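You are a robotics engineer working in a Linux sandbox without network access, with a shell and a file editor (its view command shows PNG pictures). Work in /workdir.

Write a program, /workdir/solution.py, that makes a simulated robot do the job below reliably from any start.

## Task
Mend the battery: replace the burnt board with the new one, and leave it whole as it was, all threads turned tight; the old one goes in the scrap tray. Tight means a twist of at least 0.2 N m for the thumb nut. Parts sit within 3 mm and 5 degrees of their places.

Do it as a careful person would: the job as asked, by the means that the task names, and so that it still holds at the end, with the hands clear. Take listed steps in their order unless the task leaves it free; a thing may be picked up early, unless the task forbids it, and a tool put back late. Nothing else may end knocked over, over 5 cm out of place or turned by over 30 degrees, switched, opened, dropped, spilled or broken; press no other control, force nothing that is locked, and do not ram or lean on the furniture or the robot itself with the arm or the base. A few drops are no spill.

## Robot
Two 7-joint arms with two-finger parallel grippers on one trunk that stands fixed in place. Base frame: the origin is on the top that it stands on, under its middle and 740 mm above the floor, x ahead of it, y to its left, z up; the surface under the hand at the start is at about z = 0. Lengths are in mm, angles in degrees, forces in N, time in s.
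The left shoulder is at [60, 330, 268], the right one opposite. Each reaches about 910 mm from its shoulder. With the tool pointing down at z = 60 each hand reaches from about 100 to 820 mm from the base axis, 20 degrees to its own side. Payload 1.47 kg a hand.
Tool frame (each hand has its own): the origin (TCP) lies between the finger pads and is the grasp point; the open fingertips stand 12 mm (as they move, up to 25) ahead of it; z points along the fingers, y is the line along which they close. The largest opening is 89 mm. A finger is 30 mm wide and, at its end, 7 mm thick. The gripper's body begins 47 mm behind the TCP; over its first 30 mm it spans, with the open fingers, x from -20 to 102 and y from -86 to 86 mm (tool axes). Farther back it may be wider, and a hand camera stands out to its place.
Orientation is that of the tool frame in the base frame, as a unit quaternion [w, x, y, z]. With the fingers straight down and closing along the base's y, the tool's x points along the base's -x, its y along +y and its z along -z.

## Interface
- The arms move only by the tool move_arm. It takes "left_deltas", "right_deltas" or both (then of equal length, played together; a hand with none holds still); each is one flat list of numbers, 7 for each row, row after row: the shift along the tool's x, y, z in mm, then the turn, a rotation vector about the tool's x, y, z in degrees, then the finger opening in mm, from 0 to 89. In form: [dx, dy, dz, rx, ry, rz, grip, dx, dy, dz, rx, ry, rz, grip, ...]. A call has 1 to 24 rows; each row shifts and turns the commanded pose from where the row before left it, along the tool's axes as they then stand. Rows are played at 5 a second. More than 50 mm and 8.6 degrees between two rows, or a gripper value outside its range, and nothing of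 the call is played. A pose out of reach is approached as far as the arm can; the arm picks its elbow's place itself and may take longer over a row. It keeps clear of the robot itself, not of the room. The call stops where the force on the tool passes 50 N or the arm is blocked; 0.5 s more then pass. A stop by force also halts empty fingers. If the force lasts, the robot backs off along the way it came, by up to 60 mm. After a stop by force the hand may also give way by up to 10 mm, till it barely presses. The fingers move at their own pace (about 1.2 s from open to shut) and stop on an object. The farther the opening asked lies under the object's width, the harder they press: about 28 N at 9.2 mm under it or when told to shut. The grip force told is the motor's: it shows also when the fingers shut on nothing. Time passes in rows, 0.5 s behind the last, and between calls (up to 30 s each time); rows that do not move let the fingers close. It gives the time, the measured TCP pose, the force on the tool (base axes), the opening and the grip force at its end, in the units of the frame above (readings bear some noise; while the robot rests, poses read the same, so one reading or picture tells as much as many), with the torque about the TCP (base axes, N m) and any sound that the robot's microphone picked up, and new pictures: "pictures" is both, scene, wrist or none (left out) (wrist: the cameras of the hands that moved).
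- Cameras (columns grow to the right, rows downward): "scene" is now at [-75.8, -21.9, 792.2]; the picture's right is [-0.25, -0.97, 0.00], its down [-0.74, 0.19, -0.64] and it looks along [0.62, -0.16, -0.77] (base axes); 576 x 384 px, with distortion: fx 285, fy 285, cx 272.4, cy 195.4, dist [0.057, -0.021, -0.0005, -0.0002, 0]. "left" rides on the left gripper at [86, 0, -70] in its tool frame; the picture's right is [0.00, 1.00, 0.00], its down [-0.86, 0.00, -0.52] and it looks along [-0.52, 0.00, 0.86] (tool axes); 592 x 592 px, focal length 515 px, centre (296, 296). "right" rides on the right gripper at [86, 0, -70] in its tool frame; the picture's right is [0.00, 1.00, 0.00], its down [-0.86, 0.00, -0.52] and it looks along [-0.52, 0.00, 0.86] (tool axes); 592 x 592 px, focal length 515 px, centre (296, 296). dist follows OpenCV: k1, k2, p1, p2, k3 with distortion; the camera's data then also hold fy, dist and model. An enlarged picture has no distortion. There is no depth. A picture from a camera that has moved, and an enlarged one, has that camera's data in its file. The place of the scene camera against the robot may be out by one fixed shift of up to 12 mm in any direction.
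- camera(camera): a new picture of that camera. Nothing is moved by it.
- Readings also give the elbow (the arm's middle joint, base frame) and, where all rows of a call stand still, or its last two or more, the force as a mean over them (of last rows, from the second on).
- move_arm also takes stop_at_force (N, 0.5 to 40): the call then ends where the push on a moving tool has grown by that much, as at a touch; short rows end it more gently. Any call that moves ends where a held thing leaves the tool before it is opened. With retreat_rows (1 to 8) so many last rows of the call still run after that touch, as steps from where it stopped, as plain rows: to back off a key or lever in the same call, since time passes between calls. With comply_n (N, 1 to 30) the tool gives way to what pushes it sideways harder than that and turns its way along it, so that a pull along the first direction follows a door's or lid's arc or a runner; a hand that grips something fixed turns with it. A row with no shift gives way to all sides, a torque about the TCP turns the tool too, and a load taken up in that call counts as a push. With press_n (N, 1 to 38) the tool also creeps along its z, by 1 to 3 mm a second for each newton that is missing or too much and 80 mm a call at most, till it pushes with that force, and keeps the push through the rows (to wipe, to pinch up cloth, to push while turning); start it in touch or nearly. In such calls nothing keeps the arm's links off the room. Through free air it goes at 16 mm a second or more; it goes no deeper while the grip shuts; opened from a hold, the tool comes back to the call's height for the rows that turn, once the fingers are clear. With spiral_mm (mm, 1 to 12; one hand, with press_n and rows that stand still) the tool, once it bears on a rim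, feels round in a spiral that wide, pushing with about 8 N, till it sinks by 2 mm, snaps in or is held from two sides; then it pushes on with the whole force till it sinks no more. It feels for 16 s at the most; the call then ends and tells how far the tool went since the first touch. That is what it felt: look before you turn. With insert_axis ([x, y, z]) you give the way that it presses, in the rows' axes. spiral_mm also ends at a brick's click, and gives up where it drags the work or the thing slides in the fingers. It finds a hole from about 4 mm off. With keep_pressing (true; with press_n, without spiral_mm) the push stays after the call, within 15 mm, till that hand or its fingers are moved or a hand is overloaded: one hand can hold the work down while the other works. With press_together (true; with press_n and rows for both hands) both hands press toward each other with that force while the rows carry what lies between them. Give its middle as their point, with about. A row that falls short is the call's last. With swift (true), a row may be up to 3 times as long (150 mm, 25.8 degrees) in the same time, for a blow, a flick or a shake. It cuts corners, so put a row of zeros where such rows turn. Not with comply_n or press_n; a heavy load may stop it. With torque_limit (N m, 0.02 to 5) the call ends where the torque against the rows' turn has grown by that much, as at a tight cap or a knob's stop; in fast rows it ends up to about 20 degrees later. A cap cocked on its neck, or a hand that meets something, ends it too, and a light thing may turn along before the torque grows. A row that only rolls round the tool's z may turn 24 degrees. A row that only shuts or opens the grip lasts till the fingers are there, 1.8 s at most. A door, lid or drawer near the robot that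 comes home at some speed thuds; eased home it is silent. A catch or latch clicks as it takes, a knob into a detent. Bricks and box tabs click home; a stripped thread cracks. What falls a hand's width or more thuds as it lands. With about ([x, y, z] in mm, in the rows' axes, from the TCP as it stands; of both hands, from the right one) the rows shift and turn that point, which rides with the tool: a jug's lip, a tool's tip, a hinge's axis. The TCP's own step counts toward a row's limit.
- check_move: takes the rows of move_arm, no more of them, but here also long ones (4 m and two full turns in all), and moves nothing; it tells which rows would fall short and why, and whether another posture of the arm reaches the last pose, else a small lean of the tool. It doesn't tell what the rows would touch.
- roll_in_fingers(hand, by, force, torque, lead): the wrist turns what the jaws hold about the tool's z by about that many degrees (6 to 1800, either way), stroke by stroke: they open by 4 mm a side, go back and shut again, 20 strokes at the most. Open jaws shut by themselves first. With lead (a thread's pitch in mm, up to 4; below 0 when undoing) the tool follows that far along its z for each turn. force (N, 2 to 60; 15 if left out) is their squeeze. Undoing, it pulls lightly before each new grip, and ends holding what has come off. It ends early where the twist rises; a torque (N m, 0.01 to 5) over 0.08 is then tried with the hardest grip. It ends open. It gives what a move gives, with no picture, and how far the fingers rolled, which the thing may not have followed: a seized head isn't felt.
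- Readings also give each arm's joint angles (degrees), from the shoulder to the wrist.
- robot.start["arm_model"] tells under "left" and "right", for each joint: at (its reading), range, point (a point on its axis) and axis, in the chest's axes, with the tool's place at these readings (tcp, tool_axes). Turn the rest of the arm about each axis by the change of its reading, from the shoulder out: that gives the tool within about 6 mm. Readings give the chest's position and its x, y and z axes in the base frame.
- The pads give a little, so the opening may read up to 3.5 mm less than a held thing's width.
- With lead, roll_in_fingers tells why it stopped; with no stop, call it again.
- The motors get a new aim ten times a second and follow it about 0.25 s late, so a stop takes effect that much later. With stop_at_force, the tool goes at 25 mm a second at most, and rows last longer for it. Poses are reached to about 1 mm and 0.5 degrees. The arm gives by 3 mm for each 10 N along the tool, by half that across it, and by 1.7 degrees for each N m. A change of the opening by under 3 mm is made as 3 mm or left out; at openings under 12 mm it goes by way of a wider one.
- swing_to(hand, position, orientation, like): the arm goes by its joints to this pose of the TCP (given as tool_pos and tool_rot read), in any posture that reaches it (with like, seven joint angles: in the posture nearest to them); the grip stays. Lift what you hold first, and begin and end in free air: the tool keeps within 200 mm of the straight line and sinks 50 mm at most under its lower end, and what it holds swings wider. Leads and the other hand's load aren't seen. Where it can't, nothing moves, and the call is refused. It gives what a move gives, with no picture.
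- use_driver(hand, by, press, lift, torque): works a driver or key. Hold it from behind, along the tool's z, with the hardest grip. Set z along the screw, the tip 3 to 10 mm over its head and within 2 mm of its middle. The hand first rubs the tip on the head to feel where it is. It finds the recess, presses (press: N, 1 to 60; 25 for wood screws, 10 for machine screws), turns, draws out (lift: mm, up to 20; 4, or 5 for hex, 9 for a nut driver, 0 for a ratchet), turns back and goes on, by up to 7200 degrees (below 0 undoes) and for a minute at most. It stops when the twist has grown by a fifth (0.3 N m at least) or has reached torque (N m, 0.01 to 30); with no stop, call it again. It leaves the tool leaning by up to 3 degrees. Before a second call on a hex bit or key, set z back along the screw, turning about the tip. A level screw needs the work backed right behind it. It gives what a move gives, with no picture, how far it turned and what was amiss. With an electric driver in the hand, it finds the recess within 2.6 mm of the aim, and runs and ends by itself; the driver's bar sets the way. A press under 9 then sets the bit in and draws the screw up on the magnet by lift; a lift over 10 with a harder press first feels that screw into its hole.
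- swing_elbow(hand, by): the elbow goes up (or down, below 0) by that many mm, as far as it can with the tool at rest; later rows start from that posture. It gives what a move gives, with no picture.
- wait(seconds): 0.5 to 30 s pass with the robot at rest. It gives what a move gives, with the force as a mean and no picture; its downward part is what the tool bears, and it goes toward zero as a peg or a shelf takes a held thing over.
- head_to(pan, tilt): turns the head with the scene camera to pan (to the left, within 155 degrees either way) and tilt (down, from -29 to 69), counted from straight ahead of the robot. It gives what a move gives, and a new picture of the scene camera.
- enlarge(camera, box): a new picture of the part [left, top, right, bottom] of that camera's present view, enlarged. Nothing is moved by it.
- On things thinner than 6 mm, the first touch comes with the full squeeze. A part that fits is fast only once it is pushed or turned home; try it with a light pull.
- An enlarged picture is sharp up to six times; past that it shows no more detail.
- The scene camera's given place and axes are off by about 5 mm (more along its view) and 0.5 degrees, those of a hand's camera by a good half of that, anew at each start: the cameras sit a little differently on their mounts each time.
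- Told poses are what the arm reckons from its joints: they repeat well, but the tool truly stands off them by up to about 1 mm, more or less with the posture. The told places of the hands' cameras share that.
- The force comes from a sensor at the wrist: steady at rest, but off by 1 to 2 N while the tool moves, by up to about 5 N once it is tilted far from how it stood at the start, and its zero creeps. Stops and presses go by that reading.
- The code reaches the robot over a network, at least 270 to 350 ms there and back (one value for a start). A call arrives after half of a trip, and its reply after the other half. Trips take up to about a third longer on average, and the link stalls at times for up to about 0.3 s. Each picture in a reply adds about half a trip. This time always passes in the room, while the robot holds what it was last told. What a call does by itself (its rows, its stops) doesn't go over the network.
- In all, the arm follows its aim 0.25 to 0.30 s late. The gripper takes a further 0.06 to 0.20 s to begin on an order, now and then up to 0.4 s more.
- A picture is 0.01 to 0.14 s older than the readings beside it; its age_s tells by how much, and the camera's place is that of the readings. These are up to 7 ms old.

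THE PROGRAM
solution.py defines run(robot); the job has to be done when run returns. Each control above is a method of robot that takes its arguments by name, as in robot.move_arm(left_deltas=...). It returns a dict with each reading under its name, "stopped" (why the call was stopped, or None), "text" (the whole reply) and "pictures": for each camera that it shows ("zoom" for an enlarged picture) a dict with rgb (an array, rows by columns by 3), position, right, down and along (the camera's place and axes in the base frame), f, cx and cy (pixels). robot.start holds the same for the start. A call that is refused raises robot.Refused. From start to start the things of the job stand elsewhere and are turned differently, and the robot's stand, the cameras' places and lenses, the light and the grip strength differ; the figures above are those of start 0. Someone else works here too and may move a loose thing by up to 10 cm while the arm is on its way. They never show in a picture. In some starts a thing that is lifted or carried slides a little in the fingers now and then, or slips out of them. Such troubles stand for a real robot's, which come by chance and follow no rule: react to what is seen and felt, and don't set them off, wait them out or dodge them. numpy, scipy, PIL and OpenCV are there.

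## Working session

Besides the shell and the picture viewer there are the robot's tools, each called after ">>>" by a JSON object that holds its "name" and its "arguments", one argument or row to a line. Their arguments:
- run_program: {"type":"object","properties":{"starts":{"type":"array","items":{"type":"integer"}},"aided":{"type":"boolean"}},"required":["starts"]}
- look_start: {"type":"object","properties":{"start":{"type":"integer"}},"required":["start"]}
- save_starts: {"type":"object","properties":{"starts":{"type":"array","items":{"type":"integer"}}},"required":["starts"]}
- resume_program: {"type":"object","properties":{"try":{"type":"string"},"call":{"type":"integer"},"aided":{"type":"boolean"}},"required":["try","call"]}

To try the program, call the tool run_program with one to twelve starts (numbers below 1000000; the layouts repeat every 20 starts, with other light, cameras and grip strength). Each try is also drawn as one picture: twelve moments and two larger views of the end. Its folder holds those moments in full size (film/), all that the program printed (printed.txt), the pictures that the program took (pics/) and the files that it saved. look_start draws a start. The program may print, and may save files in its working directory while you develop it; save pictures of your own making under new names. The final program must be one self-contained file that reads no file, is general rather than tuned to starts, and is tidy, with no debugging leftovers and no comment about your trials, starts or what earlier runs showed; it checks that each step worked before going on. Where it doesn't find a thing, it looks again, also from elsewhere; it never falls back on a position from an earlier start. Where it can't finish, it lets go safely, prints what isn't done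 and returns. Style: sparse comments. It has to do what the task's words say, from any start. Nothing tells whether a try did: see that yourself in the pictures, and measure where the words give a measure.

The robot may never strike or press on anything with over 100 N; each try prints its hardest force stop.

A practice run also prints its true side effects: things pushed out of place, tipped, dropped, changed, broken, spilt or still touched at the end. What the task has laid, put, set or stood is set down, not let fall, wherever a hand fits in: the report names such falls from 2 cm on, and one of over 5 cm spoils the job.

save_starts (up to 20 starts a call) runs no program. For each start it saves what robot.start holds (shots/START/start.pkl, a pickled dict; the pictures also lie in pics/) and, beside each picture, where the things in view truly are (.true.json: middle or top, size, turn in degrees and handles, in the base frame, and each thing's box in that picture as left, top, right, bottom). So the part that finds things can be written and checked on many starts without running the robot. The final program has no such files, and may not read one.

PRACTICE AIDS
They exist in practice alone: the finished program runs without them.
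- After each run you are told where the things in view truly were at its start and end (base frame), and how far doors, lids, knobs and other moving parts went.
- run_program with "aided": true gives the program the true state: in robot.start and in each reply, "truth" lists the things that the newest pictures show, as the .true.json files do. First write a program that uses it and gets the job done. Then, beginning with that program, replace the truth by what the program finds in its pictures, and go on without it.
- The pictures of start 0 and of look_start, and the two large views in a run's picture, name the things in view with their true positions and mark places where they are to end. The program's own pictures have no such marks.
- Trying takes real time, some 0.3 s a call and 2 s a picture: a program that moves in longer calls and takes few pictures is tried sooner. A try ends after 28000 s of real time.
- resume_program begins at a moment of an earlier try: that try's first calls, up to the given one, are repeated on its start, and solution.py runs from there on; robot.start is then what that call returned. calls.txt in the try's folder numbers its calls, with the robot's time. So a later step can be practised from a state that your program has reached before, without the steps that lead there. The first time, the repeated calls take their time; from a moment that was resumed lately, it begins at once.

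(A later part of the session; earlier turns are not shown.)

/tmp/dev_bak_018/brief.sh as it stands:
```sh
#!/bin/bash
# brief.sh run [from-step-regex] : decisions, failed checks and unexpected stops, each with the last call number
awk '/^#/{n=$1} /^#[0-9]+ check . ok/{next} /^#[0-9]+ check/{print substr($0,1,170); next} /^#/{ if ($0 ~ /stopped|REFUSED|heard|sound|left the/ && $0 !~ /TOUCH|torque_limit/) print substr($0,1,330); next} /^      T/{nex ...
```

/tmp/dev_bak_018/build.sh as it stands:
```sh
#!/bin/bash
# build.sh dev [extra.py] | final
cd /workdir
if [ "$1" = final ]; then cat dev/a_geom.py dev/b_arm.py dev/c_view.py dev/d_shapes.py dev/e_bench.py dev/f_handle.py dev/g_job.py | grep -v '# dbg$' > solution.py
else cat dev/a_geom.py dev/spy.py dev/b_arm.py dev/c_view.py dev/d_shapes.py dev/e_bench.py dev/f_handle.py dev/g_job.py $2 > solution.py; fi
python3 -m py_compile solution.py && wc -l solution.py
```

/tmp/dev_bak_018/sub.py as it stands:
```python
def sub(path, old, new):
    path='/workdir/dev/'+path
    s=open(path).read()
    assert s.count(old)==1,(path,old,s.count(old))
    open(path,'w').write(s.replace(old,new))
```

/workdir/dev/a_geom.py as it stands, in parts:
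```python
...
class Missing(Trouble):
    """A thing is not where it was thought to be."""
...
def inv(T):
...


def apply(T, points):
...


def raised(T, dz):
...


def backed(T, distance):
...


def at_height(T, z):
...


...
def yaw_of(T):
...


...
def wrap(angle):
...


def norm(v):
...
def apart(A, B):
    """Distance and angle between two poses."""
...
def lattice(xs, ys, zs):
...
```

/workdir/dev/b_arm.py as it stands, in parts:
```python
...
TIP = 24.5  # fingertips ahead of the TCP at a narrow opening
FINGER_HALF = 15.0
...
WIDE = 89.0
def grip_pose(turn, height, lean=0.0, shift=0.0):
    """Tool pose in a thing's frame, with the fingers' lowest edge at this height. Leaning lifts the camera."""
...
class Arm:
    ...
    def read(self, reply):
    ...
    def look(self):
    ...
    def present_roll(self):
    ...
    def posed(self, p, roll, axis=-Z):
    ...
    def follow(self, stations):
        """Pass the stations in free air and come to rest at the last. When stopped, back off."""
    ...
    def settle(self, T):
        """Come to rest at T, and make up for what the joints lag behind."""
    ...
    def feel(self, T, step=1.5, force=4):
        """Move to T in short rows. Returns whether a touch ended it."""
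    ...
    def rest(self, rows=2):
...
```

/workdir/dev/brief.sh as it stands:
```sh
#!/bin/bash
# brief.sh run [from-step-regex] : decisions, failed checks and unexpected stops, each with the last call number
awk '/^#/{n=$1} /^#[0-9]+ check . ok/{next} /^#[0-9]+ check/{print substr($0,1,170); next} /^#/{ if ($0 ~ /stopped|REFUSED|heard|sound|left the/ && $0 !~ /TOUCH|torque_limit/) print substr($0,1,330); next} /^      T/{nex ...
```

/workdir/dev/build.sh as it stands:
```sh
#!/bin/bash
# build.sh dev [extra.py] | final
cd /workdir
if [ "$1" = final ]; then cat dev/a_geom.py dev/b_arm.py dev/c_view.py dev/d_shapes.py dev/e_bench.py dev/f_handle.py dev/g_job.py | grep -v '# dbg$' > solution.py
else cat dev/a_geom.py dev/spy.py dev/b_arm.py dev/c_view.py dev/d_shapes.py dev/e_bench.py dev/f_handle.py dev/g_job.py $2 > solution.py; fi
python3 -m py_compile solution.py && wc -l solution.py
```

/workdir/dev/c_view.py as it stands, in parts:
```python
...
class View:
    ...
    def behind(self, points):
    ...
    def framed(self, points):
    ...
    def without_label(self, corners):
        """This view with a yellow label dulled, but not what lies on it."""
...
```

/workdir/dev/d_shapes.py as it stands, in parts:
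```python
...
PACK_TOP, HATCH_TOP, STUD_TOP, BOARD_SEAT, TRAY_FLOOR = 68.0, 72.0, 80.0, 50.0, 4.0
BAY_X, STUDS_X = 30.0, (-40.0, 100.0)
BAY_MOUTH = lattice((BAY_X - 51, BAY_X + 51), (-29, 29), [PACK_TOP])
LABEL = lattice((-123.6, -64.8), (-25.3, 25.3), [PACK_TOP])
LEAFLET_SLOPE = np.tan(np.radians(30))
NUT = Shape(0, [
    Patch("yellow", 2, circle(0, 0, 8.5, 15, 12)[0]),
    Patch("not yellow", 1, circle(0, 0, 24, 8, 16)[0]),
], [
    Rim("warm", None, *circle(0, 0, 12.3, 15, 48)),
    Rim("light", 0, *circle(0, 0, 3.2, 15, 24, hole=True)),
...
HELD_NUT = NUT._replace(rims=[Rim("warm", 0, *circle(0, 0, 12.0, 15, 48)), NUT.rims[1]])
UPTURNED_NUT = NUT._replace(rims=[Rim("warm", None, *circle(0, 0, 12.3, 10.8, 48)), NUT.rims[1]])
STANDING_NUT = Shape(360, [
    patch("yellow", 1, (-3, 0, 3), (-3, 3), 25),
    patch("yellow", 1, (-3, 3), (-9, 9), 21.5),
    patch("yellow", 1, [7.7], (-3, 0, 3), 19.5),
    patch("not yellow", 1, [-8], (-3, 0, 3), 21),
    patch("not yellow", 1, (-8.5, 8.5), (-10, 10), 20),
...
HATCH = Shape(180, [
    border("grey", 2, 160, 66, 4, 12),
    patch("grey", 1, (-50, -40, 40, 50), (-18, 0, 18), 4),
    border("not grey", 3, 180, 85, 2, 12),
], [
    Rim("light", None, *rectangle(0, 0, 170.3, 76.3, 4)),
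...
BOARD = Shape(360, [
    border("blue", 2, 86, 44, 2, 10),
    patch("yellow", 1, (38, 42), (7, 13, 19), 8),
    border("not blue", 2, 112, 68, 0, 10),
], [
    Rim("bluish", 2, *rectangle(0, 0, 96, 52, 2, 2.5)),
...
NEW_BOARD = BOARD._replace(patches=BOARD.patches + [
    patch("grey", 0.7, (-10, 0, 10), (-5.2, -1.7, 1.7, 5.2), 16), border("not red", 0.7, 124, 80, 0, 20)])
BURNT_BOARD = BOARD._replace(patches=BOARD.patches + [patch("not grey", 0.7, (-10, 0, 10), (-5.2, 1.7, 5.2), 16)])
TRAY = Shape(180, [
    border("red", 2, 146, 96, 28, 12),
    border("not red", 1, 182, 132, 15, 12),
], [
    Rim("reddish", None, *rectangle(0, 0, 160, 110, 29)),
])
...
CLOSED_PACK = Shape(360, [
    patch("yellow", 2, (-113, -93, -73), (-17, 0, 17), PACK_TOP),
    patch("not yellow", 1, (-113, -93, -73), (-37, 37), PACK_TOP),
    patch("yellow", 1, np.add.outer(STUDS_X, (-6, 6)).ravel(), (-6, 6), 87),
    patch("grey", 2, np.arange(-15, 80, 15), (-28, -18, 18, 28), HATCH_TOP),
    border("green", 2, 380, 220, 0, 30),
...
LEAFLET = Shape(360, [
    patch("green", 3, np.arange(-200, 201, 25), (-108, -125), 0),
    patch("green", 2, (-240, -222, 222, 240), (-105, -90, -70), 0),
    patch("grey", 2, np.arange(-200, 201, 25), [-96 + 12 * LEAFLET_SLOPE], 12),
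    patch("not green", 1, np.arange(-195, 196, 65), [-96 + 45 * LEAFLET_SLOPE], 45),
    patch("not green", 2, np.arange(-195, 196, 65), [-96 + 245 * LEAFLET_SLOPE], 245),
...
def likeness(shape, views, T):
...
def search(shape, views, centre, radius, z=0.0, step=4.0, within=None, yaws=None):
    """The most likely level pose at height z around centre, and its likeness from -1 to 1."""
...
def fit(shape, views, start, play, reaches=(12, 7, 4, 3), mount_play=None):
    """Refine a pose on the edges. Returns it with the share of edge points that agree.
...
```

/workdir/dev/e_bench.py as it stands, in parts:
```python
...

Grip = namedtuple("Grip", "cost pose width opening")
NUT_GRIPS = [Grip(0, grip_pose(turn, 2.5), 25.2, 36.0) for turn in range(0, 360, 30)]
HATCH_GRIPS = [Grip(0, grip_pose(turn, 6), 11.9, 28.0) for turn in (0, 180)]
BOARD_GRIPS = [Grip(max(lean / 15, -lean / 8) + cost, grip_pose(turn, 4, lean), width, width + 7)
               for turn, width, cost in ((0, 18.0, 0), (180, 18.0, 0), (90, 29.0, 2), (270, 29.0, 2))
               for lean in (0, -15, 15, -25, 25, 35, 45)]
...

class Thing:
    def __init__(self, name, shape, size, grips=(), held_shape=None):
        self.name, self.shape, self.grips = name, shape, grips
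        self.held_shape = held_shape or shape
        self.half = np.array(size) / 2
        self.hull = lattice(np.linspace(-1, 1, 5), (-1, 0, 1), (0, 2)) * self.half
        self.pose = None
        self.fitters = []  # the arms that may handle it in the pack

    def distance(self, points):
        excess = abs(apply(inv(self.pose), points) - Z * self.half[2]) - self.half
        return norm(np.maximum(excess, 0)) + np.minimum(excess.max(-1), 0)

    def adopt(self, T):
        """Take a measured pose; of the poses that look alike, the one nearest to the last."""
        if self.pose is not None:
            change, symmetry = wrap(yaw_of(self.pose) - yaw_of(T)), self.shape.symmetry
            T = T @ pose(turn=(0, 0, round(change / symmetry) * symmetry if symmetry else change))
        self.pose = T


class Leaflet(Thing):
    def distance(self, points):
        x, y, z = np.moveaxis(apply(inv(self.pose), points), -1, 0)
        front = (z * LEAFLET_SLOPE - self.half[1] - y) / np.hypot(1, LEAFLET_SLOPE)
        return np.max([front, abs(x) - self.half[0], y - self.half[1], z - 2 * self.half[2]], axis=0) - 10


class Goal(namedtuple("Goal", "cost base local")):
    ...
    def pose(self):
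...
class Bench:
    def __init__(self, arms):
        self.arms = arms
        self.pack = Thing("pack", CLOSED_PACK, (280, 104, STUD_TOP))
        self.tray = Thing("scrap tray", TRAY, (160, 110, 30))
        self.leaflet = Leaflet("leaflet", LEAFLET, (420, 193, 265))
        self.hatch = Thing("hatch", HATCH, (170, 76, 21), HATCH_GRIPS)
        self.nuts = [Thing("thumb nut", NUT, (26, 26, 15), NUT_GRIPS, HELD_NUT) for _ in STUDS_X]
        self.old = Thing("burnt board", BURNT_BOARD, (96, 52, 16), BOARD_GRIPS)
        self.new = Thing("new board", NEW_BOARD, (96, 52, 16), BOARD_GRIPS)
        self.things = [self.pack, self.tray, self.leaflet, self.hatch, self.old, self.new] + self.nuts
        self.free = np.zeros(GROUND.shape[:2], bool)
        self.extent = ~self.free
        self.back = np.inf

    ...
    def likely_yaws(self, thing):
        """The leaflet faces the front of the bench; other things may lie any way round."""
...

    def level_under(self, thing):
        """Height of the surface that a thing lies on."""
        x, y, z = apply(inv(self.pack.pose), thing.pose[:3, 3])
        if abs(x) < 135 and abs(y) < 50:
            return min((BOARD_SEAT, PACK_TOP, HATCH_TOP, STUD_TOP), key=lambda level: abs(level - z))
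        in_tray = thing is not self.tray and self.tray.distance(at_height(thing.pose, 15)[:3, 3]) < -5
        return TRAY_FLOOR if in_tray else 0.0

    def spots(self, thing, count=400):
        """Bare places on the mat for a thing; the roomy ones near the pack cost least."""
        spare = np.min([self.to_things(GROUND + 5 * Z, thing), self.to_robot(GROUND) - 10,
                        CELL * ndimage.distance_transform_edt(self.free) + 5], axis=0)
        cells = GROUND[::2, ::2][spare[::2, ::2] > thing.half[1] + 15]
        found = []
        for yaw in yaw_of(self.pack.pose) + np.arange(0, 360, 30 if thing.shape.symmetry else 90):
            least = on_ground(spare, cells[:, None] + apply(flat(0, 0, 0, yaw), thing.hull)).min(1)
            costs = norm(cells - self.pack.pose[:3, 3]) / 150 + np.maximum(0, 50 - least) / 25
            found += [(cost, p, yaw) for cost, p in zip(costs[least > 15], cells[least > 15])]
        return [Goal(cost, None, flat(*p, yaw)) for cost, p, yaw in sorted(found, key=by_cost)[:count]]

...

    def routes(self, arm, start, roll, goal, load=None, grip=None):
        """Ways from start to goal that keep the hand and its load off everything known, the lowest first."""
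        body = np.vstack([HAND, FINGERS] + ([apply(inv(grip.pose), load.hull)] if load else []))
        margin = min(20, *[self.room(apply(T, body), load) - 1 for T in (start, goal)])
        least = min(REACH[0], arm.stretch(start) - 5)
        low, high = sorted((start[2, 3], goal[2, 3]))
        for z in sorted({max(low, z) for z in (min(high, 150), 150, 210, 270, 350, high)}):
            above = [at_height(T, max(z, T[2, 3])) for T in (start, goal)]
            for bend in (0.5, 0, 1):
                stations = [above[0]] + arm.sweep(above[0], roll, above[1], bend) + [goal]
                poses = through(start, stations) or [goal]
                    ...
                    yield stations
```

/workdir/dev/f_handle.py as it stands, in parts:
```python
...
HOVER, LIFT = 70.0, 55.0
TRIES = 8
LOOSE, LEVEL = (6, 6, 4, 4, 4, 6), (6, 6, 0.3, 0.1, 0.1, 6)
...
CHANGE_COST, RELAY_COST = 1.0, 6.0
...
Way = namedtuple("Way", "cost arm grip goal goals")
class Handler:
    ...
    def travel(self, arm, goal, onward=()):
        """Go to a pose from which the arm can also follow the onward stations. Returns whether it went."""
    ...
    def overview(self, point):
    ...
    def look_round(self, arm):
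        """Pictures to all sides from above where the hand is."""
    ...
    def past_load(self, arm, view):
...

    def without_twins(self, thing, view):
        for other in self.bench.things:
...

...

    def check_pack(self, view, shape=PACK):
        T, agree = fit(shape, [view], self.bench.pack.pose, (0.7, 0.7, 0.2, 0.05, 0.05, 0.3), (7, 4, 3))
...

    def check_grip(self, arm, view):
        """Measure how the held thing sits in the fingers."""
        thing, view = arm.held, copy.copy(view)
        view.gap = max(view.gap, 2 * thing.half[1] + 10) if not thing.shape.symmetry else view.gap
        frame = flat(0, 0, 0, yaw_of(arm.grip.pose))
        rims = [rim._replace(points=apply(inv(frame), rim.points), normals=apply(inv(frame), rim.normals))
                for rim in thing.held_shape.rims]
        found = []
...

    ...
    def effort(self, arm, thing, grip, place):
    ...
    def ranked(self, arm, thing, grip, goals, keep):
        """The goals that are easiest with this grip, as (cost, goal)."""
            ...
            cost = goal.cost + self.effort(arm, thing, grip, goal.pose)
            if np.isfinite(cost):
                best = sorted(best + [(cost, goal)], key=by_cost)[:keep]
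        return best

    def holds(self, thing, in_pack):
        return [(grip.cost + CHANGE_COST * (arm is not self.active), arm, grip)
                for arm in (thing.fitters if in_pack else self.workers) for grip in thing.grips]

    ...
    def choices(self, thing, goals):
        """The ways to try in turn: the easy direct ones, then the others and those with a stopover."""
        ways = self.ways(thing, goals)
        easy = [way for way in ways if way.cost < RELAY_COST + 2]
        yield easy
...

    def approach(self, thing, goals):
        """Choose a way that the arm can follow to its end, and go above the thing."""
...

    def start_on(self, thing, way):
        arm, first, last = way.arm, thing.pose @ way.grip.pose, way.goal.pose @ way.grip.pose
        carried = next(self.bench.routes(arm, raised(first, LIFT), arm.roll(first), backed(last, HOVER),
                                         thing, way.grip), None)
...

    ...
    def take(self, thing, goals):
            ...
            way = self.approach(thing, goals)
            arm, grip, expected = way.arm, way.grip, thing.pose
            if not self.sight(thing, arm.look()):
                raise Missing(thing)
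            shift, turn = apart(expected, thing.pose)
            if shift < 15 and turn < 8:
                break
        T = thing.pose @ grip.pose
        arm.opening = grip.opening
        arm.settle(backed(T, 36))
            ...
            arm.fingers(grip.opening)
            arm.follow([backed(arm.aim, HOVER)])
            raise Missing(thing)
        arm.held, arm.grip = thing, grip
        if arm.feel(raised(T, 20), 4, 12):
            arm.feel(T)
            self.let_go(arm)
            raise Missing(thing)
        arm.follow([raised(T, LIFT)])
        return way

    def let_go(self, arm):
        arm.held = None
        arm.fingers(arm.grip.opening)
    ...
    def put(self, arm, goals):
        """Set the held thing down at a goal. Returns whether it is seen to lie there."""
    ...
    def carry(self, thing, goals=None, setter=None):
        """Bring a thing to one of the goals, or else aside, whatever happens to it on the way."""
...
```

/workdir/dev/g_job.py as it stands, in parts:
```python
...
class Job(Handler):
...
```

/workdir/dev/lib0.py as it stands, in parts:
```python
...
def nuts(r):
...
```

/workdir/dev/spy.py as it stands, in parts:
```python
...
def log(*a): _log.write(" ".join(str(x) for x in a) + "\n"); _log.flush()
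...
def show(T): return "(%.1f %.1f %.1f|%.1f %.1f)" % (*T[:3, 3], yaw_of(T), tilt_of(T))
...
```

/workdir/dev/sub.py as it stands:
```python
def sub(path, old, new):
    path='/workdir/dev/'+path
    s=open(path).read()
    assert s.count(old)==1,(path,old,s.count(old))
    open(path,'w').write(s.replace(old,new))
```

View /workdir/tmp/a.png

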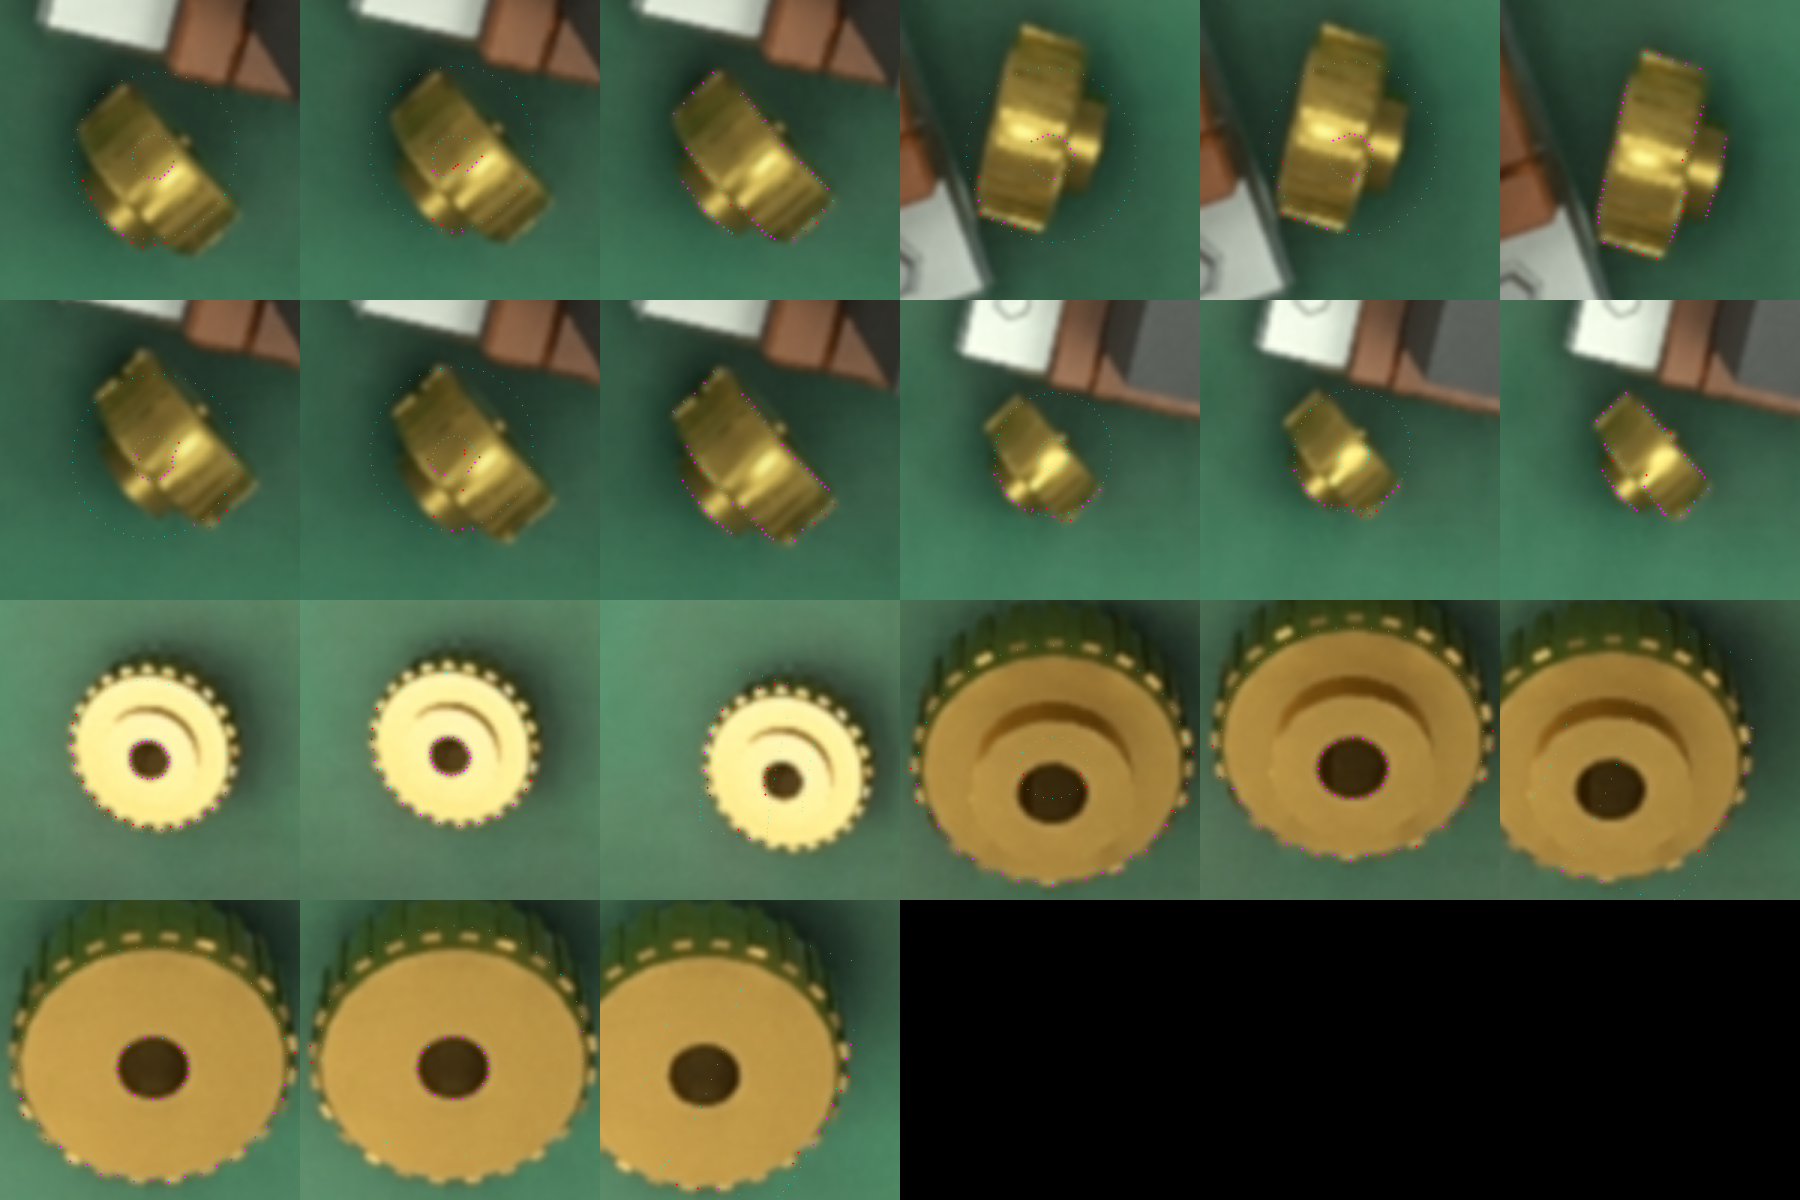

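```bash
cd /workdir/dev; python3 - <<'E'
from sub import sub
f='e_bench.py'
sub(f,'''Grip = namedtuple("Grip", "cost pose width opening")
NUT_GRIPS = [Grip(0, grip_pose(turn, 2.5), 25.2, 36.0) for turn in range(0, 360, 30)]
''','''class Grip(namedtuple("Grip", "cost pose width opening tipped", defaults=[None])):
    """A tool pose in a thing's frame. To turn a fallen thing over, it is set down in the pose `tipped`."""

    @property
    def release(self):
        return self if self.tipped is None else self._replace(pose=self.tipped, tipped=None)


def nut_grip(cost, T, release_lean=None):
    return Grip(cost, T, 25.2, 36.0, None if release_lean is None else grip_pose(0, 1.0, release_lean))


NUT_GRIPS = [nut_grip(0, grip_pose(turn, 2.5)) for turn in range(0, 360, 30)]
UPTURNED_NUT_GRIPS = ([nut_grip(0, grip_pose(turn, 1.8, 57, -2.4), -25) for turn in range(0, 360, 30)]
                      + [grip._replace(cost=8) for grip in NUT_GRIPS])
STANDING_NUT_GRIPS = ([nut_grip(0, grip_pose(0, 2, 35), -20), nut_grip(1, grip_pose(180, 4, 0, 5), 50),
                       nut_grip(2, grip_pose(180, 2.5, -20, 3), 30)]
                      + [nut_grip(8, grip_pose(turn, 3, lean)) for turn in (0, 180) for lean in (0, -20, 30)])
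''')
sub(f,'''class Thing:
    def __init__(self, name, shape, size, grips=(), held_shape=None):
        self.name, self.shape, self.grips = name, shape, grips
        self.held_shape = held_shape or shape
        self.half = np.array(size) / 2
        self.hull = lattice(np.linspace(-1, 1, 5), (-1, 0, 1), (0, 2)) * self.half
        self.pose = None
        self.fitters = []  # the arms that may handle it in the pack

    def distance(self, points):
        excess = abs(apply(inv(self.pose), points) - Z * self.half[2]) - self.half
        return norm(np.maximum(excess, 0)) + np.minimum(excess.max(-1), 0)

    def adopt(self, T):
        """Take a measured pose; of the poses that look alike, the one nearest to the last."""
        if self.pose is not None:
            change, symmetry = wrap(yaw_of(self.pose) - yaw_of(T)), self.shape.symmetry
            T = T @ pose(turn=(0, 0, round(change / symmetry) * symmetry if symmetry else change))
        self.pose = T

''','''# A lie is one way in which a thing can rest; the first of a thing's lies is the right way up.
Lie = namedtuple("Lie", "shape grips held_shape", defaults=[(), None])
NUT_LIES = (Lie(NUT, NUT_GRIPS, HELD_NUT), Lie(UPTURNED_NUT, UPTURNED_NUT_GRIPS), Lie(STANDING_NUT, STANDING_NUT_GRIPS))


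class Thing:
    def __init__(self, name, size, *lies):
        self.name, self.lies, self.lie = name, lies, lies[0]
        self.half = np.array(size) / 2
        self.hull = lattice(np.linspace(-1, 1, 5), (-1, 0, 1), (0, 2)) * self.half
        self.pose = None
        self.fitters = []  # the arms that may handle it in the pack
        self.failures = []  # tool poses at which it wasn't got

    @property
    def shape(self):
        return self.lie.shape

    @property
    def fallen(self):
        return self.lie is not self.lies[0]

    def to_box(self, points, half):
        excess = abs(apply(inv(self.pose), points) - Z * half[2]) - half
        return norm(np.maximum(excess, 0)) + np.minimum(excess.max(-1), 0)

    def distance(self, points):
        return self.to_box(points, self.half)

    def adopt(self, T, lie=None):
        """Take a measured pose; of the poses that look alike, the one nearest to the last."""
        self.lie = lie or self.lies[0]
        symmetry = self.shape.symmetry
        if not symmetry:
            T = T @ pose(turn=(0, 0, -yaw_of(T)))
        elif self.pose is not None:
            T = T @ pose(turn=(0, 0, round(wrap(yaw_of(self.pose) - yaw_of(T)) / symmetry) * symmetry))
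        self.pose = T


class Pack(Thing):
    def distance(self, points):
        return np.min([self.to_box(points, half) for half in (self.half, (140, 58, 13), (158, 57, 4))], axis=0)

''')
sub(f,'''        self.pack = Thing("pack", CLOSED_PACK, (280, 104, STUD_TOP))
        self.tray = Thing("scrap tray", TRAY, (160, 110, 30))
        self.leaflet = Leaflet("leaflet", LEAFLET, (420, 193, 265))
        self.hatch = Thing("hatch", HATCH, (170, 76, 21), HATCH_GRIPS)
        self.nuts = [Thing("thumb nut", NUT, (26, 26, 15), NUT_GRIPS, HELD_NUT) for _ in STUDS_X]
        self.old = Thing("burnt board", BURNT_BOARD, (96, 52, 16), BOARD_GRIPS)
        self.new = Thing("new board", NEW_BOARD, (96, 52, 16), BOARD_GRIPS)
''','''        self.pack = Pack("pack", (262, 92, STUD_TOP), Lie(CLOSED_PACK))
        self.tray = Thing("scrap tray", (160, 110, 30), Lie(TRAY))
        self.leaflet = Leaflet("leaflet", (420, 193, 265), Lie(LEAFLET))
        self.hatch = Thing("hatch", (170, 76, 21), Lie(HATCH, HATCH_GRIPS, HATCH))
        self.nuts = [Thing("thumb nut", (26, 26, 15), *NUT_LIES) for _ in STUDS_X]
        self.old = Thing("burnt board", (96, 52, 16), Lie(BURNT_BOARD, BOARD_GRIPS, BOARD))
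        self.new = Thing("new board", (96, 52, 16), Lie(NEW_BOARD, BOARD_GRIPS, BOARD))
''')
sub(f,'''    def level_under(self, thing):
        """Height of the surface that a thing lies on."""
        x, y, z = apply(inv(self.pack.pose), thing.pose[:3, 3])
        if abs(x) < 135 and abs(y) < 50:
            return min((BOARD_SEAT, PACK_TOP, HATCH_TOP, STUD_TOP), key=lambda level: abs(level - z))
''','''    def over_pack(self, points):
        return (abs(apply(inv(self.pack.pose), points)[..., :2]) < (135, 50)).all(-1)

    def has_level(self, z, points):
        return self.over_pack(points) == (z >= BOARD_SEAT)

    def level_under(self, thing):
        """Height of the surface that a thing lies on."""
        if self.over_pack(thing.pose[:3, 3]):
            return min((BOARD_SEAT, PACK_TOP, HATCH_TOP, STUD_TOP), key=lambda level: abs(level - thing.pose[2, 3]))
''')
sub(f,'''    def spots(self, thing''','''    def unmistakable(self, thing, view):
        """The view without the other things that show this one's colours."""
        if thing in self.nuts:
            view = view.without_label(apply(self.pack.pose, LABEL))
            boards = [board for board in (self.old, self.new) if not self.over_pack(board.pose[:3, 3])]
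            others = self.nuts + boards + [self.leaflet]
        else:
            others = {self.old: [self.new], self.new: [self.old], self.hatch: [self.leaflet]}.get(thing, [])
        for other in others:
            if other is not thing and other.pose is not None:
                view = view.behind(apply(other.pose, other.hull))
        return view

    def spots(self, thing''')
sub(f,'''class Leaflet(Thing):
    def distance''','''class Leaflet(Thing):
    def __init__(self, *args):
        super().__init__(*args)
        self.hull[:, 1] = np.maximum(self.hull[:, 1], self.hull[:, 2] * LEAFLET_SLOPE - self.half[1])

    def distance''')
sub(f,'''    def routes(self''','''    def cramp(self, thing, grip):
        """How likely the open fingers are to land on something next to the thing."""
        T = thing.pose @ grip.pose
        fingers = apply(T, lattice((-FINGER_HALF, FINGER_HALF), np.outer((-1, 1), np.add((0, 10), grip.opening / 2)).ravel(),
                                   (0, TIP)))
        gaps = [other.distance(fingers).min() for other in self.things
                if other is not thing and other.pose is not None and other.distance(thing.pose[:3, 3] + Z) > 0]
        return max(0, 5 - min(gaps)) + 4 * sum(sum(apart(T, failure)) < 20 for failure in thing.failures)

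    def routes(self''')

f='f_handle.py'
s=open(f).read()
a=s.index('    def without_twins'); b=s.index('    def check_pack')
s=s[:a]+'''    def sightings(self, thing, view, radius, levels):
        """What may be the thing near its last place in a hand camera's view, as (quality, pose, lie)."""
        bench = self.bench
        view = bench.unmistakable(thing, view)
        for z in levels:
            rough, like = search(thing.lies[0].shape, [view], thing.pose[:2, 3], radius, z, max(2.5, radius / 60),
                                 partial(bench.has_level, z))
            clear = view.framed(apply(bench.pack.pose, BAY_MOUTH)) if z == BOARD_SEAT else view
            for lie in thing.lies if like > 0.25 else ():
                start = search(lie.shape, [view], rough[:2, 3], 14, z, 1.0)[0] if len(thing.lies) > 1 else rough
                for play, doubt in ((LEVEL, 0), (LOOSE, 0.15)):
                    T, agree = fit(lie.shape, [clear], start, play, (16, 10, 6, 4, 3))
                    log("   sight", thing.name, thing.lies.index(lie) if len(thing.lies) == 1 else [l is lie for l in thing.lies].index(True), z, "like %.2f" % like, show(T), "%.2f %.2f" % (agree, likeness(lie.shape, [view], T)))  # dbg
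                    if apply(T, thing.hull)[:, 2].min() > -3:
                        yield min(agree - doubt, likeness(lie.shape, [view], T) + 0.25), T, lie

    def accept(self, thing, sightings, least=0.55):
        quality, T, lie = max(sightings, key=itemgetter(0), default=(0, None, None))
        log("   seen", thing.name, "%.2f" % quality, T is not None and show(T), [l is lie for l in thing.lies + (lie,)].index(True))  # dbg
        if quality > least:
            thing.adopt(T, lie)
        return quality > least

    def sight(self, thing, view):
        """Measure a thing that is about where it was. Returns whether it was seen."""
        return self.accept(thing, self.sightings(thing, view, 45, [self.bench.level_under(thing)]))

    def spot(self, thing, views, least=0.55):
        """Place a thing roughly, anywhere on the bench. Returns whether it was seen."""
        views = [self.bench.unmistakable(thing, view) for view in views]
        shape, step = thing.lies[0].shape, min(8.0, max(4.0, thing.half[1] / 6))
        within, yaws = partial(self.bench.could_hold, thing), self.bench.likely_yaws(thing)
        T, like = max((search(shape, some, (420, 0), 640, 0.0, step, within, yaws)
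                       for some in [views] + [[view] for view in views[:-1] if shape.rims]), key=itemgetter(1))
        log("   spot", thing.name, "%.2f" % like, show(T))  # dbg
        if like > least:
            thing.adopt(T)
        return like > least

    def seek(self, thing):
        """Look for a thing from above its last place. Returns whether it was seen."""
        arm, found = self.active, []
        levels = [0.0] + [BOARD_SEAT, PACK_TOP + 2, STUD_TOP] * bool(thing.lie.grips)
        for z, turn in ((240, 0), (240, 120), (240, -120), (380, 0), (380, 120)):
            roll = np.clip(wrap(arm.present_roll() + turn), -140, 140)
            if self.travel(arm, arm.posed([*thing.pose[:2, 3], z], roll)) or not turn:
                found += self.sightings(thing, self.past_load(arm, arm.look()), 220, levels)
                if self.accept(thing, found, 0.75):
                    return True
        return self.accept(thing, found)

    def find(self, thing):
        """Look for a thing that has been moved or has fallen: from above, then from everywhere."""
        arm = self.active
        arm.follow([raised(arm.aim, 40)])
        if not arm.held:
            arm.opening = WIDE
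        if self.seek(thing):
            return
        views = [self.overview(thing.pose[:3, 3])]
        if not (self.spot(thing, views, 0.45) and self.seek(thing)):
            views = [view for hand in self.workers for view in self.look_round(hand)] + views
            if not self.spot(thing, views, 0.45):
                raise Missing(thing)
            self.seek(thing)

'''+s[b:]
open(f,'w').write(s)
sub(f,'''        thing, view = arm.held, copy.copy(view)
''','''        thing, view = arm.held, copy.copy(view)
        if thing.fallen:
            return
''')
sub(f,'thing.held_shape.rims','thing.lie.held_shape.rims')
sub(f,'''else self.workers) for grip in thing.grips]''','''else self.workers) for grip in thing.lie.grips]''')
sub(f,'''                if np.isfinite(cost):
                    ways += [Way(cost + more, arm, grip, goal, goals)
                             for more, goal in self.ranked(arm, thing, grip, goals, 2)]''','''                if np.isfinite(cost):
                    cost += self.bench.cramp(thing, grip)
                    ways += [Way(cost + more, arm, grip, goal, goals)
                             for more, goal in self.ranked(arm, thing, grip.release, goals, 2)]''')
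sub(f,'''        ways = self.ways(thing, goals)
        easy''','''        if thing.fallen:
            goals = self.bench.spots(thing)
        ways = self.ways(thing, goals)
        easy''')
sub(f,'''way.goal.pose @ way.grip.pose
        carried''','''way.goal.pose @ way.grip.release.pose
        carried''')
sub(f,'''            arm, grip, expected = way.arm, way.grip, thing.pose
            if not self.sight(thing, arm.look()):
                raise Missing(thing)
            shift, turn = apart(expected, thing.pose)
            if shift < 15 and turn < 8:
                break
        T = thing.pose @ grip.pose
''','''            arm, grip, expected, lie = way.arm, way.grip, thing.pose, thing.lie
            if not self.sight(thing, arm.look()):
                raise Missing(thing)
            shift, turn = apart(expected, thing.pose)
            if shift < 15 and turn < 8 and thing.lie is lie:
                break
        else:
            raise Missing(thing)
        T = thing.pose @ grip.pose
''')
sub(f,'''            arm.follow([backed(arm.aim, HOVER)])
            raise Missing(thing)
        arm.held, arm.grip = thing, grip
        if arm.feel(raised(T, 20), 4, 12):
            arm.feel(T)
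            self.let_go(arm)
            raise Missing(thing)
        arm.follow([raised(T, LIFT)])
''','''            arm.follow([backed(arm.aim, HOVER)])
            thing.failures.append(T)
            raise Missing(thing)
        arm.held, arm.grip = thing, grip
        if arm.feel(raised(T, 20), 4, 12):
            arm.feel(T)
            self.let_go(arm)
            thing.failures.append(T)
            raise Missing(thing)
        arm.follow([raised(T, LIFT)])
        arm.grip = grip.release
''')
sub(f,'''        self.let_go(arm)
        arm.fingers(60.0)
''','''        self.let_go(arm)
        if thing.fallen:
            self.find(thing)
            return False
        arm.fingers(60.0)
''')
sub(f,"TRIES = 8","TRIES = 12")
E
grep -n "key=lambda f" *.py; cat > x_drop.py <<'E'


def _tip(self):
    nut = self.bench.nuts[0]
    for lie, lean, rel in ((1, 57, -25), (1, 35, -25)):
        pass
    # make it stand on its edge, then upturned, by the tipping grips; then let the real code right it
    nut.lie = Lie(NUT, UPTURNED_NUT_GRIPS[:12])
    keep = self.sight
    way = self.approach(nut, None); arm = way.arm
    T = nut.pose @ way.grip.pose
    arm.opening = 36; arm.settle(backed(T, 36)); arm.feel(backed(arm.aim, -36), 4, 8); arm.fingers(13)
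    arm.held, arm.grip = nut, way.grip
    arm.follow([raised(T, LIFT)]); arm.grip = way.grip.release
    self.put(arm, way.goals)
    log("== standing?", nut.fallen)
    if nut.lie is NUT_LIES[2]:
        nut.pose = nut.pose @ pose(turn=(0, 0, 180))
        way = self.approach(nut, None); arm = way.arm; arm.look()
        T = nut.pose @ way.grip.pose
        arm.opening = 36; arm.settle(backed(T, 36)); arm.feel(backed(arm.aim, -36), 4, 8); arm.fingers(13)
        arm.held, arm.grip = nut, way.grip
        arm.follow([raised(T, LIFT)]); arm.grip = way.grip.release
        self.put(arm, way.goals)
    log("== upturned?", nut.fallen)
    self.carry(nut)

_steps = Job.steps
Job.steps = lambda self: _steps(self)[:3] + [("tip", partial(_tip, self))]
E
cd ..; dev/build.sh dev dev/x_drop.py
```

```text
f_handle.py:157:        T, agree = max(found, key=lambda f: f[1])
1505 solution.py
```

```bash
cd /workdir/dev; python3 - <<'E'
from sub import sub
f='f_handle.py'
sub(f,'''            clear = view.framed(apply(bench.pack.pose, BAY_MOUTH)) if z == BOARD_SEAT else view
            for lie in thing.lies if like > 0.25 else ():
''','''            if like < 0.25 or not bench.has_level(z, rough[:3, 3]):
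                continue
            clear = view.framed(apply(bench.pack.pose, BAY_MOUTH)) if z == BOARD_SEAT else view
            for lie in thing.lies:
''')
sub(f,'thing.lies.index(lie) if len(thing.lies) == 1 else [l is lie','[l is lie')
E
cd ..; dev/build.sh dev dev/x_drop.py
```

```text
1507 solution.py
```

>>> {"name": "run_program", "arguments": {
  "starts": [9,2],
  "aided": true
}}

```text
start 9: the program ran to its end; ended at 305 s after 149 calls; force stops 0; side effects: none; picture: runs/019_start9/film.png
truly, at the start (base frame, mm): new board middle [242.0, -164.0, 8.0], turned -152.0 degrees; service hatch middle [570.0, -40.0, 79.0], turned 0.0 degrees; thumb nut middle [500.0, -40.0, 79.0], turned 0.0 degrees; thumb nut middle [640.0, -40.0, 79.0], turned 0.0 degrees; scrap top [806.0, -163.0, 4.0], turned 32.0 degrees; scooter pack middle [540.0, -40.0, 44.0], turned 0.0 degrees
truly, at the end (base frame, mm): new board middle [242.0, -164.0, 8.0], turned -152.0 degrees; service hatch middle [570.0, -40.0, 79.0], turned 0.0 degrees; thumb nut middle [540.0, -160.0, 8.0], turned -45.0 degrees; thumb nut middle [640.0, -40.0, 79.0], turned 0.0 degrees; scrap top [806.0, -163.0, 4.0], turned 32.0 degrees; scooter pack middle [540.0, -40.0, 44.0], turned 0.0 degrees; scrap tray middle [806.0, -163.0, 15.0], turned 32.0 degrees; leaflet middle [742.0, 205.0, 133.0], turned 1.0 degrees
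The new board is in, the pack is closed with both nuts tight, and the burnt board is in the tray.

start 2: the program ran to its end; ended at 391 s after 189 calls; force stops 0; side effects: none; picture: runs/019_start2/film.png
truly, at the start (base frame, mm): new board middle [170.0, 247.0, 8.0], turned 87.0 degrees; service hatch middle [260.0, -70.0, 79.0], turned -90.0 degrees; thumb nut middle [260.0, 0.0, 79.0], turned -90.0 degrees; thumb nut middle [260.0, -140.0, 79.0], turned -90.0 degrees; scrap top [327.0, -346.0, 4.0], turned -123.0 degrees; leaflet middle [555.0, -210.0, 133.0], turned -84.0 degrees; scrap tray middle [327.0, -346.0, 15.0], turned -123.0 degrees; scooter pack middle [260.0, -40.0, 44.0], turned -90.0 degrees
truly, at the end (base frame, mm): new board middle [170.0, 247.0, 8.0], turned 87.0 degrees; service hatch middle [260.0, -70.0, 79.0], turned -90.0 degrees; thumb nut middle [381.0, 79.0, 8.0], turned 168.0 degrees; thumb nut middle [260.0, -140.0, 79.0], turned -90.0 degrees; scrap top [327.0, -346.0, 4.0], turned -123.0 degrees; scooter pack middle [260.0, -40.0, 44.0], turned -90.0 degrees; leaflet middle [555.0, -210.0, 133.0], turned -84.0 degrees
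The new board is in, the pack is closed with both nuts tight, and the burnt board is in the tray.
```

```bash
cd /workdir; for r in 019_start9 019_start2; do dev/brief.sh $r "== tip" | cut -c1-200; grep -E "^      T" runs/$r/log.txt | tail -22 | tr -s ' ' | tr '\n' ' '; echo; done
```

```text
#49 == tip
#49 way thumb nut right 0.9 grip 120/57 (540.0 -160.0 0.0|-90.1 0.0) rolls -117 96 stretch 527 408 z 92
#65 put thumb nut [0. 0. 0.] height 0.66
#71 seen thumb nut 0.83 (540.0 -149.8 0.1|90.9 0.0) 2
#71 == standing? True
#71 way thumb nut right 8.8 grip 0/0 (540.0 -160.0 0.0|-90.1 0.0) rolls 110 110 stretch 437 433 z 97
#89 put thumb nut [0. 0. 0.] height 1.40
#95 seen thumb nut 0.85 (540.0 -160.6 0.0|90.0 0.0) 2
#95 == upturned? True
#95 way thumb nut right 0.8 grip 0/35 (540.0 -160.0 0.0|-90.1 0.0) rolls -90 99 stretch 406 411 z 94
#99 seen thumb nut 0.89 (541.1 -160.1 0.1|89.9 0.0) 2
#116 put thumb nut [0. 0. 0.] height 0.54
#122 seen thumb nut 0.98 (535.5 -166.5 0.1|-0.0 0.0) 0
#122 way thumb nut right 0.8 grip -90/0 (540.0 -160.0 0.0|-0.1 0.0) rolls 109 110 stretch 427 433 z 97
#125 seen thumb nut 0.90 (536.2 -166.9 0.1|0.0 0.0) 0
#136 in hand thumb nut [-0.15 0.49 0.11] [ 0.09 0.57 -0. ] 0.99 1 (540.4 -160.3 70.3|-0.0 0.5)
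#141 put thumb nut [0. 0. 0.] height 0.21
#145 seen thumb nut 0.88 (540.1 -159.8 0.1|-0.0 0.0) 0
 T (thumbn,[540,-158,13],177,88)  T (thumbn,[540,-159,13],179,90)  T (thumbn,[540,-159,13],180,90)  T (thumbn,[540,-158,32],180,90)  T (thumbn,[540,-158,68],180,90)  T (thumbn,[540,-178,78],-33,35)  T (thumbn,[540,-179,78],-39,35)  T (thumbn,[540,-155,24],-39,35)  T (thumbn,[540,-154,25],-39,35)  T (thumbn,[540,-154,24],-39,35)  T (thumbn,[540,-154,25],-39,35)  T (thumbn,[540,-155,13],-39,36)  T (thumbn,[536,-167,8],-45,0)  T (thumbn,[535,-167,8],-45,0)  T (thumbn,[535,-167,28],-45,0)  T (thumbn,[536,-167,63],-45,0)  T (thumbn,[540,-160,78],-45,0)  T (thumbn,[539,-161,19],-45,1)  T (thumbn,[539,-160,20],-45,1)  T (thumbn,[539,-160,20],-46,0)  T (thumbn,[540,-160,19],-45,1)  T (thumbn,[540,-160,8],-45,0) 
#63 == tip
#63 way thumb nut left 2.3 grip -120/57 (380.0 80.0 0.0|-0.0 0.0) rolls 114 -32 stretch 371 426 z 210
#83 put thumb nut [0. 0. 0.] height -0.14
#89 seen thumb nut 0.81 (368.3 82.5 0.0|-178.8 0.0) 2
#89 == standing? True
#89 way thumb nut left 9.2 grip 0/0 (380.0 80.0 0.0|-0.0 0.0) rolls -40 -38 stretch 319 330 z 97
#104 put thumb nut [0. 0. 0.] height -0.80
#110 seen thumb nut 0.85 (379.4 77.8 0.1|-179.4 0.0) 2
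#110 == upturned? True
#110 way thumb nut left 2.2 grip 180/0 (400.0 80.0 0.0|-120.0 0.0) rolls -39 111 stretch 335 378 z 150
#113 seen thumb nut 0.00 False 3
#113 MISSING thumb nut
#117 seen thumb nut 0.93 (409.3 1.1 0.1|173.6 0.0) 2
#117 way thumb nut left 13.2 grip 180/30 (400.0 80.0 0.0|60.0 0.0) rolls -54 101 stretch 317 352 z 150
#120 seen thumb nut 0.87 (409.3 0.7 0.0|173.8 0.0) 2
#132 put thumb nut [0. 0. 0.] height -0.02
#138 seen thumb nut 0.83 (399.8 80.0 0.0|58.2 0.0) 2
#138 way thumb nut left 4.7 grip 180/0 (400.0 80.0 0.0|-120.0 0.0) rolls 85 111 stretch 346 378 z 83
#141 seen thumb nut 0.81 (399.7 80.0 0.1|60.0 0.0) 2
#156 put thumb nut [0. 0. 0.] height -0.84
#162 seen thumb nut 1.00 (402.0 84.1 0.0|-0.0 0.0) 0
#162 way thumb nut left 1.2 grip 0/0 (380.0 80.0 0.0|-0.0 0.0) rolls -36 -38 stretch 345 330 z 97
#165 seen thumb nut 0.90 (402.0 84.1 0.0|0.0 0.0) 0
#176 in hand thumb nut [-0.65 0.55 -0.64] [ 0.24 0.65 -0. ] 0.82 1 (376.1 80.5 69.1|-0.1 1.0)
#181 put thumb nut [0. 0. 0.] height -0.35
#185 seen thumb nut 0.88 (380.6 79.3 0.1|-0.0 0.0) 0
 T (thumbn,[401,82,25],149,90)  T (thumbn,[401,81,13],149,90)  T (thumbn,[400,81,13],150,90)  T (thumbn,[400,81,33],150,90)  T (thumbn,[401,81,68],150,90)  T (thumbn,[424,125,59],168,40)  T (thumbn,[397,79,25],168,40)  T (thumbn,[400,79,26],169,40)  T (thumbn,[400,80,25],168,39)  T (thumbn,[400,79,26],169,40)  T (thumbn,[400,78,13],169,40)  T (thumbn,[402,84,8],169,0)  T (thumbn,[402,83,8],169,0)  T (thumbn,[402,84,28],169,0)  T (thumbn,[402,84,63],169,0)  T (thumbn,[377,80,77],169,1)  T (thumbn,[378,80,19],169,0)  T (thumbn,[380,80,20],169,0)  T (thumbn,[381,80,20],169,1)  T (thumbn,[381,79,20],169,0)  T (thumbn,[381,79,8],169,0)  T (thumbn,[381,79,8],168,0) 
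```

```bash
cd /workdir/dev; python3 - <<'E'
from sub import sub
f='e_bench.py'
sub(f,'''UPTURNED_NUT_GRIPS = ([nut_grip(0, grip_pose(turn, 1.8, 57, -2.4), -25) for turn in range(0, 360, 30)]
                      + [grip._replace(cost=8) for grip in NUT_GRIPS])
STANDING_NUT_GRIPS = ([nut_grip(0, grip_pose(0, 2, 35), -20), nut_grip(1, grip_pose(180, 4, 0, 5), 50),
                       nut_grip(2, grip_pose(180, 2.5, -20, 3), 30)]
                      + [nut_grip(8, grip_pose(turn, 3, lean)) for turn in (0, 180) for lean in (0, -20, 30)])
''','')
sub(f,'''# A lie is one way in which a thing can rest; the first of a thing's lies is the right way up.
Lie = namedtuple("Lie", "shape grips held_shape", defaults=[(), None])
NUT_LIES = (Lie(NUT, NUT_GRIPS, HELD_NUT), Lie(UPTURNED_NUT, UPTURNED_NUT_GRIPS), Lie(STANDING_NUT, STANDING_NUT_GRIPS))
''','''# A lie is one way in which a thing can rest. A thing's first lie is the right way up; the others
# have grips that tip it a step toward that.
Lie = namedtuple("Lie", "shape grips held_shape tipping", defaults=[(), None, ()])
NUT_LIES = (
    Lie(NUT, NUT_GRIPS, HELD_NUT),
    Lie(UPTURNED_NUT, NUT_GRIPS,
        tipping=[nut_grip(0, grip_pose(turn, 1.8, 57, -2.4), -25) for turn in range(0, 360, 30)]),
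    Lie(STANDING_NUT, [nut_grip(abs(lean) / 20, grip_pose(turn, 3, lean)) for turn in (0, 180) for lean in (0, -20, 30)],
        tipping=[nut_grip(0, grip_pose(0, 2, 35), -20), nut_grip(0.5, grip_pose(180, 4, 0, 5), 50),
                 nut_grip(1, grip_pose(180, 2.5, -20, 3), 30)]),
)
''')
f='f_handle.py'
s=open(f).read()
a=s.index('    def holds('); b=s.index('    def approach')
s=s[:a]+'''    def holds(self, thing, grips, in_pack):
        return [(grip.cost + CHANGE_COST * (arm is not self.active), arm, grip)
                for arm in (thing.fitters if in_pack else self.workers) for grip in grips]

    def ways(self, thing, grips, goals):
        pack, ways = self.bench.pack, []
        in_pack = pack.distance(thing.pose[:3, 3]) < 0 or any(goal.base is pack for goal in goals)
        for cost, arm, grip in self.holds(thing, grips, in_pack):
            cost += self.effort(arm, thing, grip, thing.pose)
            if np.isfinite(cost):
                cost += self.bench.cramp(thing, grip)
                ways += [Way(cost + more, arm, grip, goal, goals)
                         for more, goal in self.ranked(arm, thing, grip.release, goals, 2)]
        return sorted(ways, key=by_cost)

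    def stopovers(self, thing, grips, goals):
        """Spots on the mat from which one of these grips brings the thing to one of the goals."""
        holds = self.holds(thing, grips, any(goal.base is self.bench.pack for goal in goals))
        ends = sorted(((cost + more, arm, grip) for cost, arm, grip in holds
                       for more, _ in self.ranked(arm, thing, grip.release, goals, 1)), key=by_cost)[:4]
        spots = [spot._replace(cost=spot.cost + RELAY_COST + min(
            (cost + self.effort(arm, thing, grip, spot.pose) for cost, arm, grip in ends), default=np.inf))
            for spot in self.bench.spots(thing)]
        return sorted((spot for spot in spots if np.isfinite(spot.cost)), key=by_cost)[:150]

    def choices(self, thing, goals):
        """The ways to try in turn: the easy direct ones, then the others and those with a stopover."""
        grips = thing.lie.grips
        if thing.fallen:
            grips, goals = thing.lie.tipping, self.bench.spots(thing)
        ways = self.ways(thing, grips, goals)
        easy = [way for way in ways if way.cost < RELAY_COST + 2]
        yield easy
        stopovers = self.stopovers(thing, grips, goals) if thing.fallen or any(goal.base for goal in goals) else []
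        yield sorted(ways[len(easy):] + self.ways(thing, thing.lie.grips, stopovers), key=by_cost)

'''+s[b:]
open(f,'w').write(s)
E
cat > x_drop.py <<'E'


def _shuttle(self):
    for i in range(14):
        thing = self.bench.new
        spots = [s for s in self.bench.spots(thing, 3000) if apart(s.pose, thing.pose)[0] > 200]
        log("== shuttle", i)
        try:
            way = self.take(thing, spots); arm = way.arm
            for k in range(3):
                for s in (way.goal.pose, thing.pose @ np.eye(4)):
                    self.travel(arm, at_height(s @ arm.grip.pose, 150))
            self.put(arm, spots)
        except Missing as m:
            log("   MISSING"); self.find(thing)

_steps = Job.steps
Job.steps = lambda self: _steps(self)[:2] + [("shuttle", partial(_shuttle, self))]
E
cd ..; dev/build.sh dev dev/x_drop.py
```

```text
1501 solution.py
```

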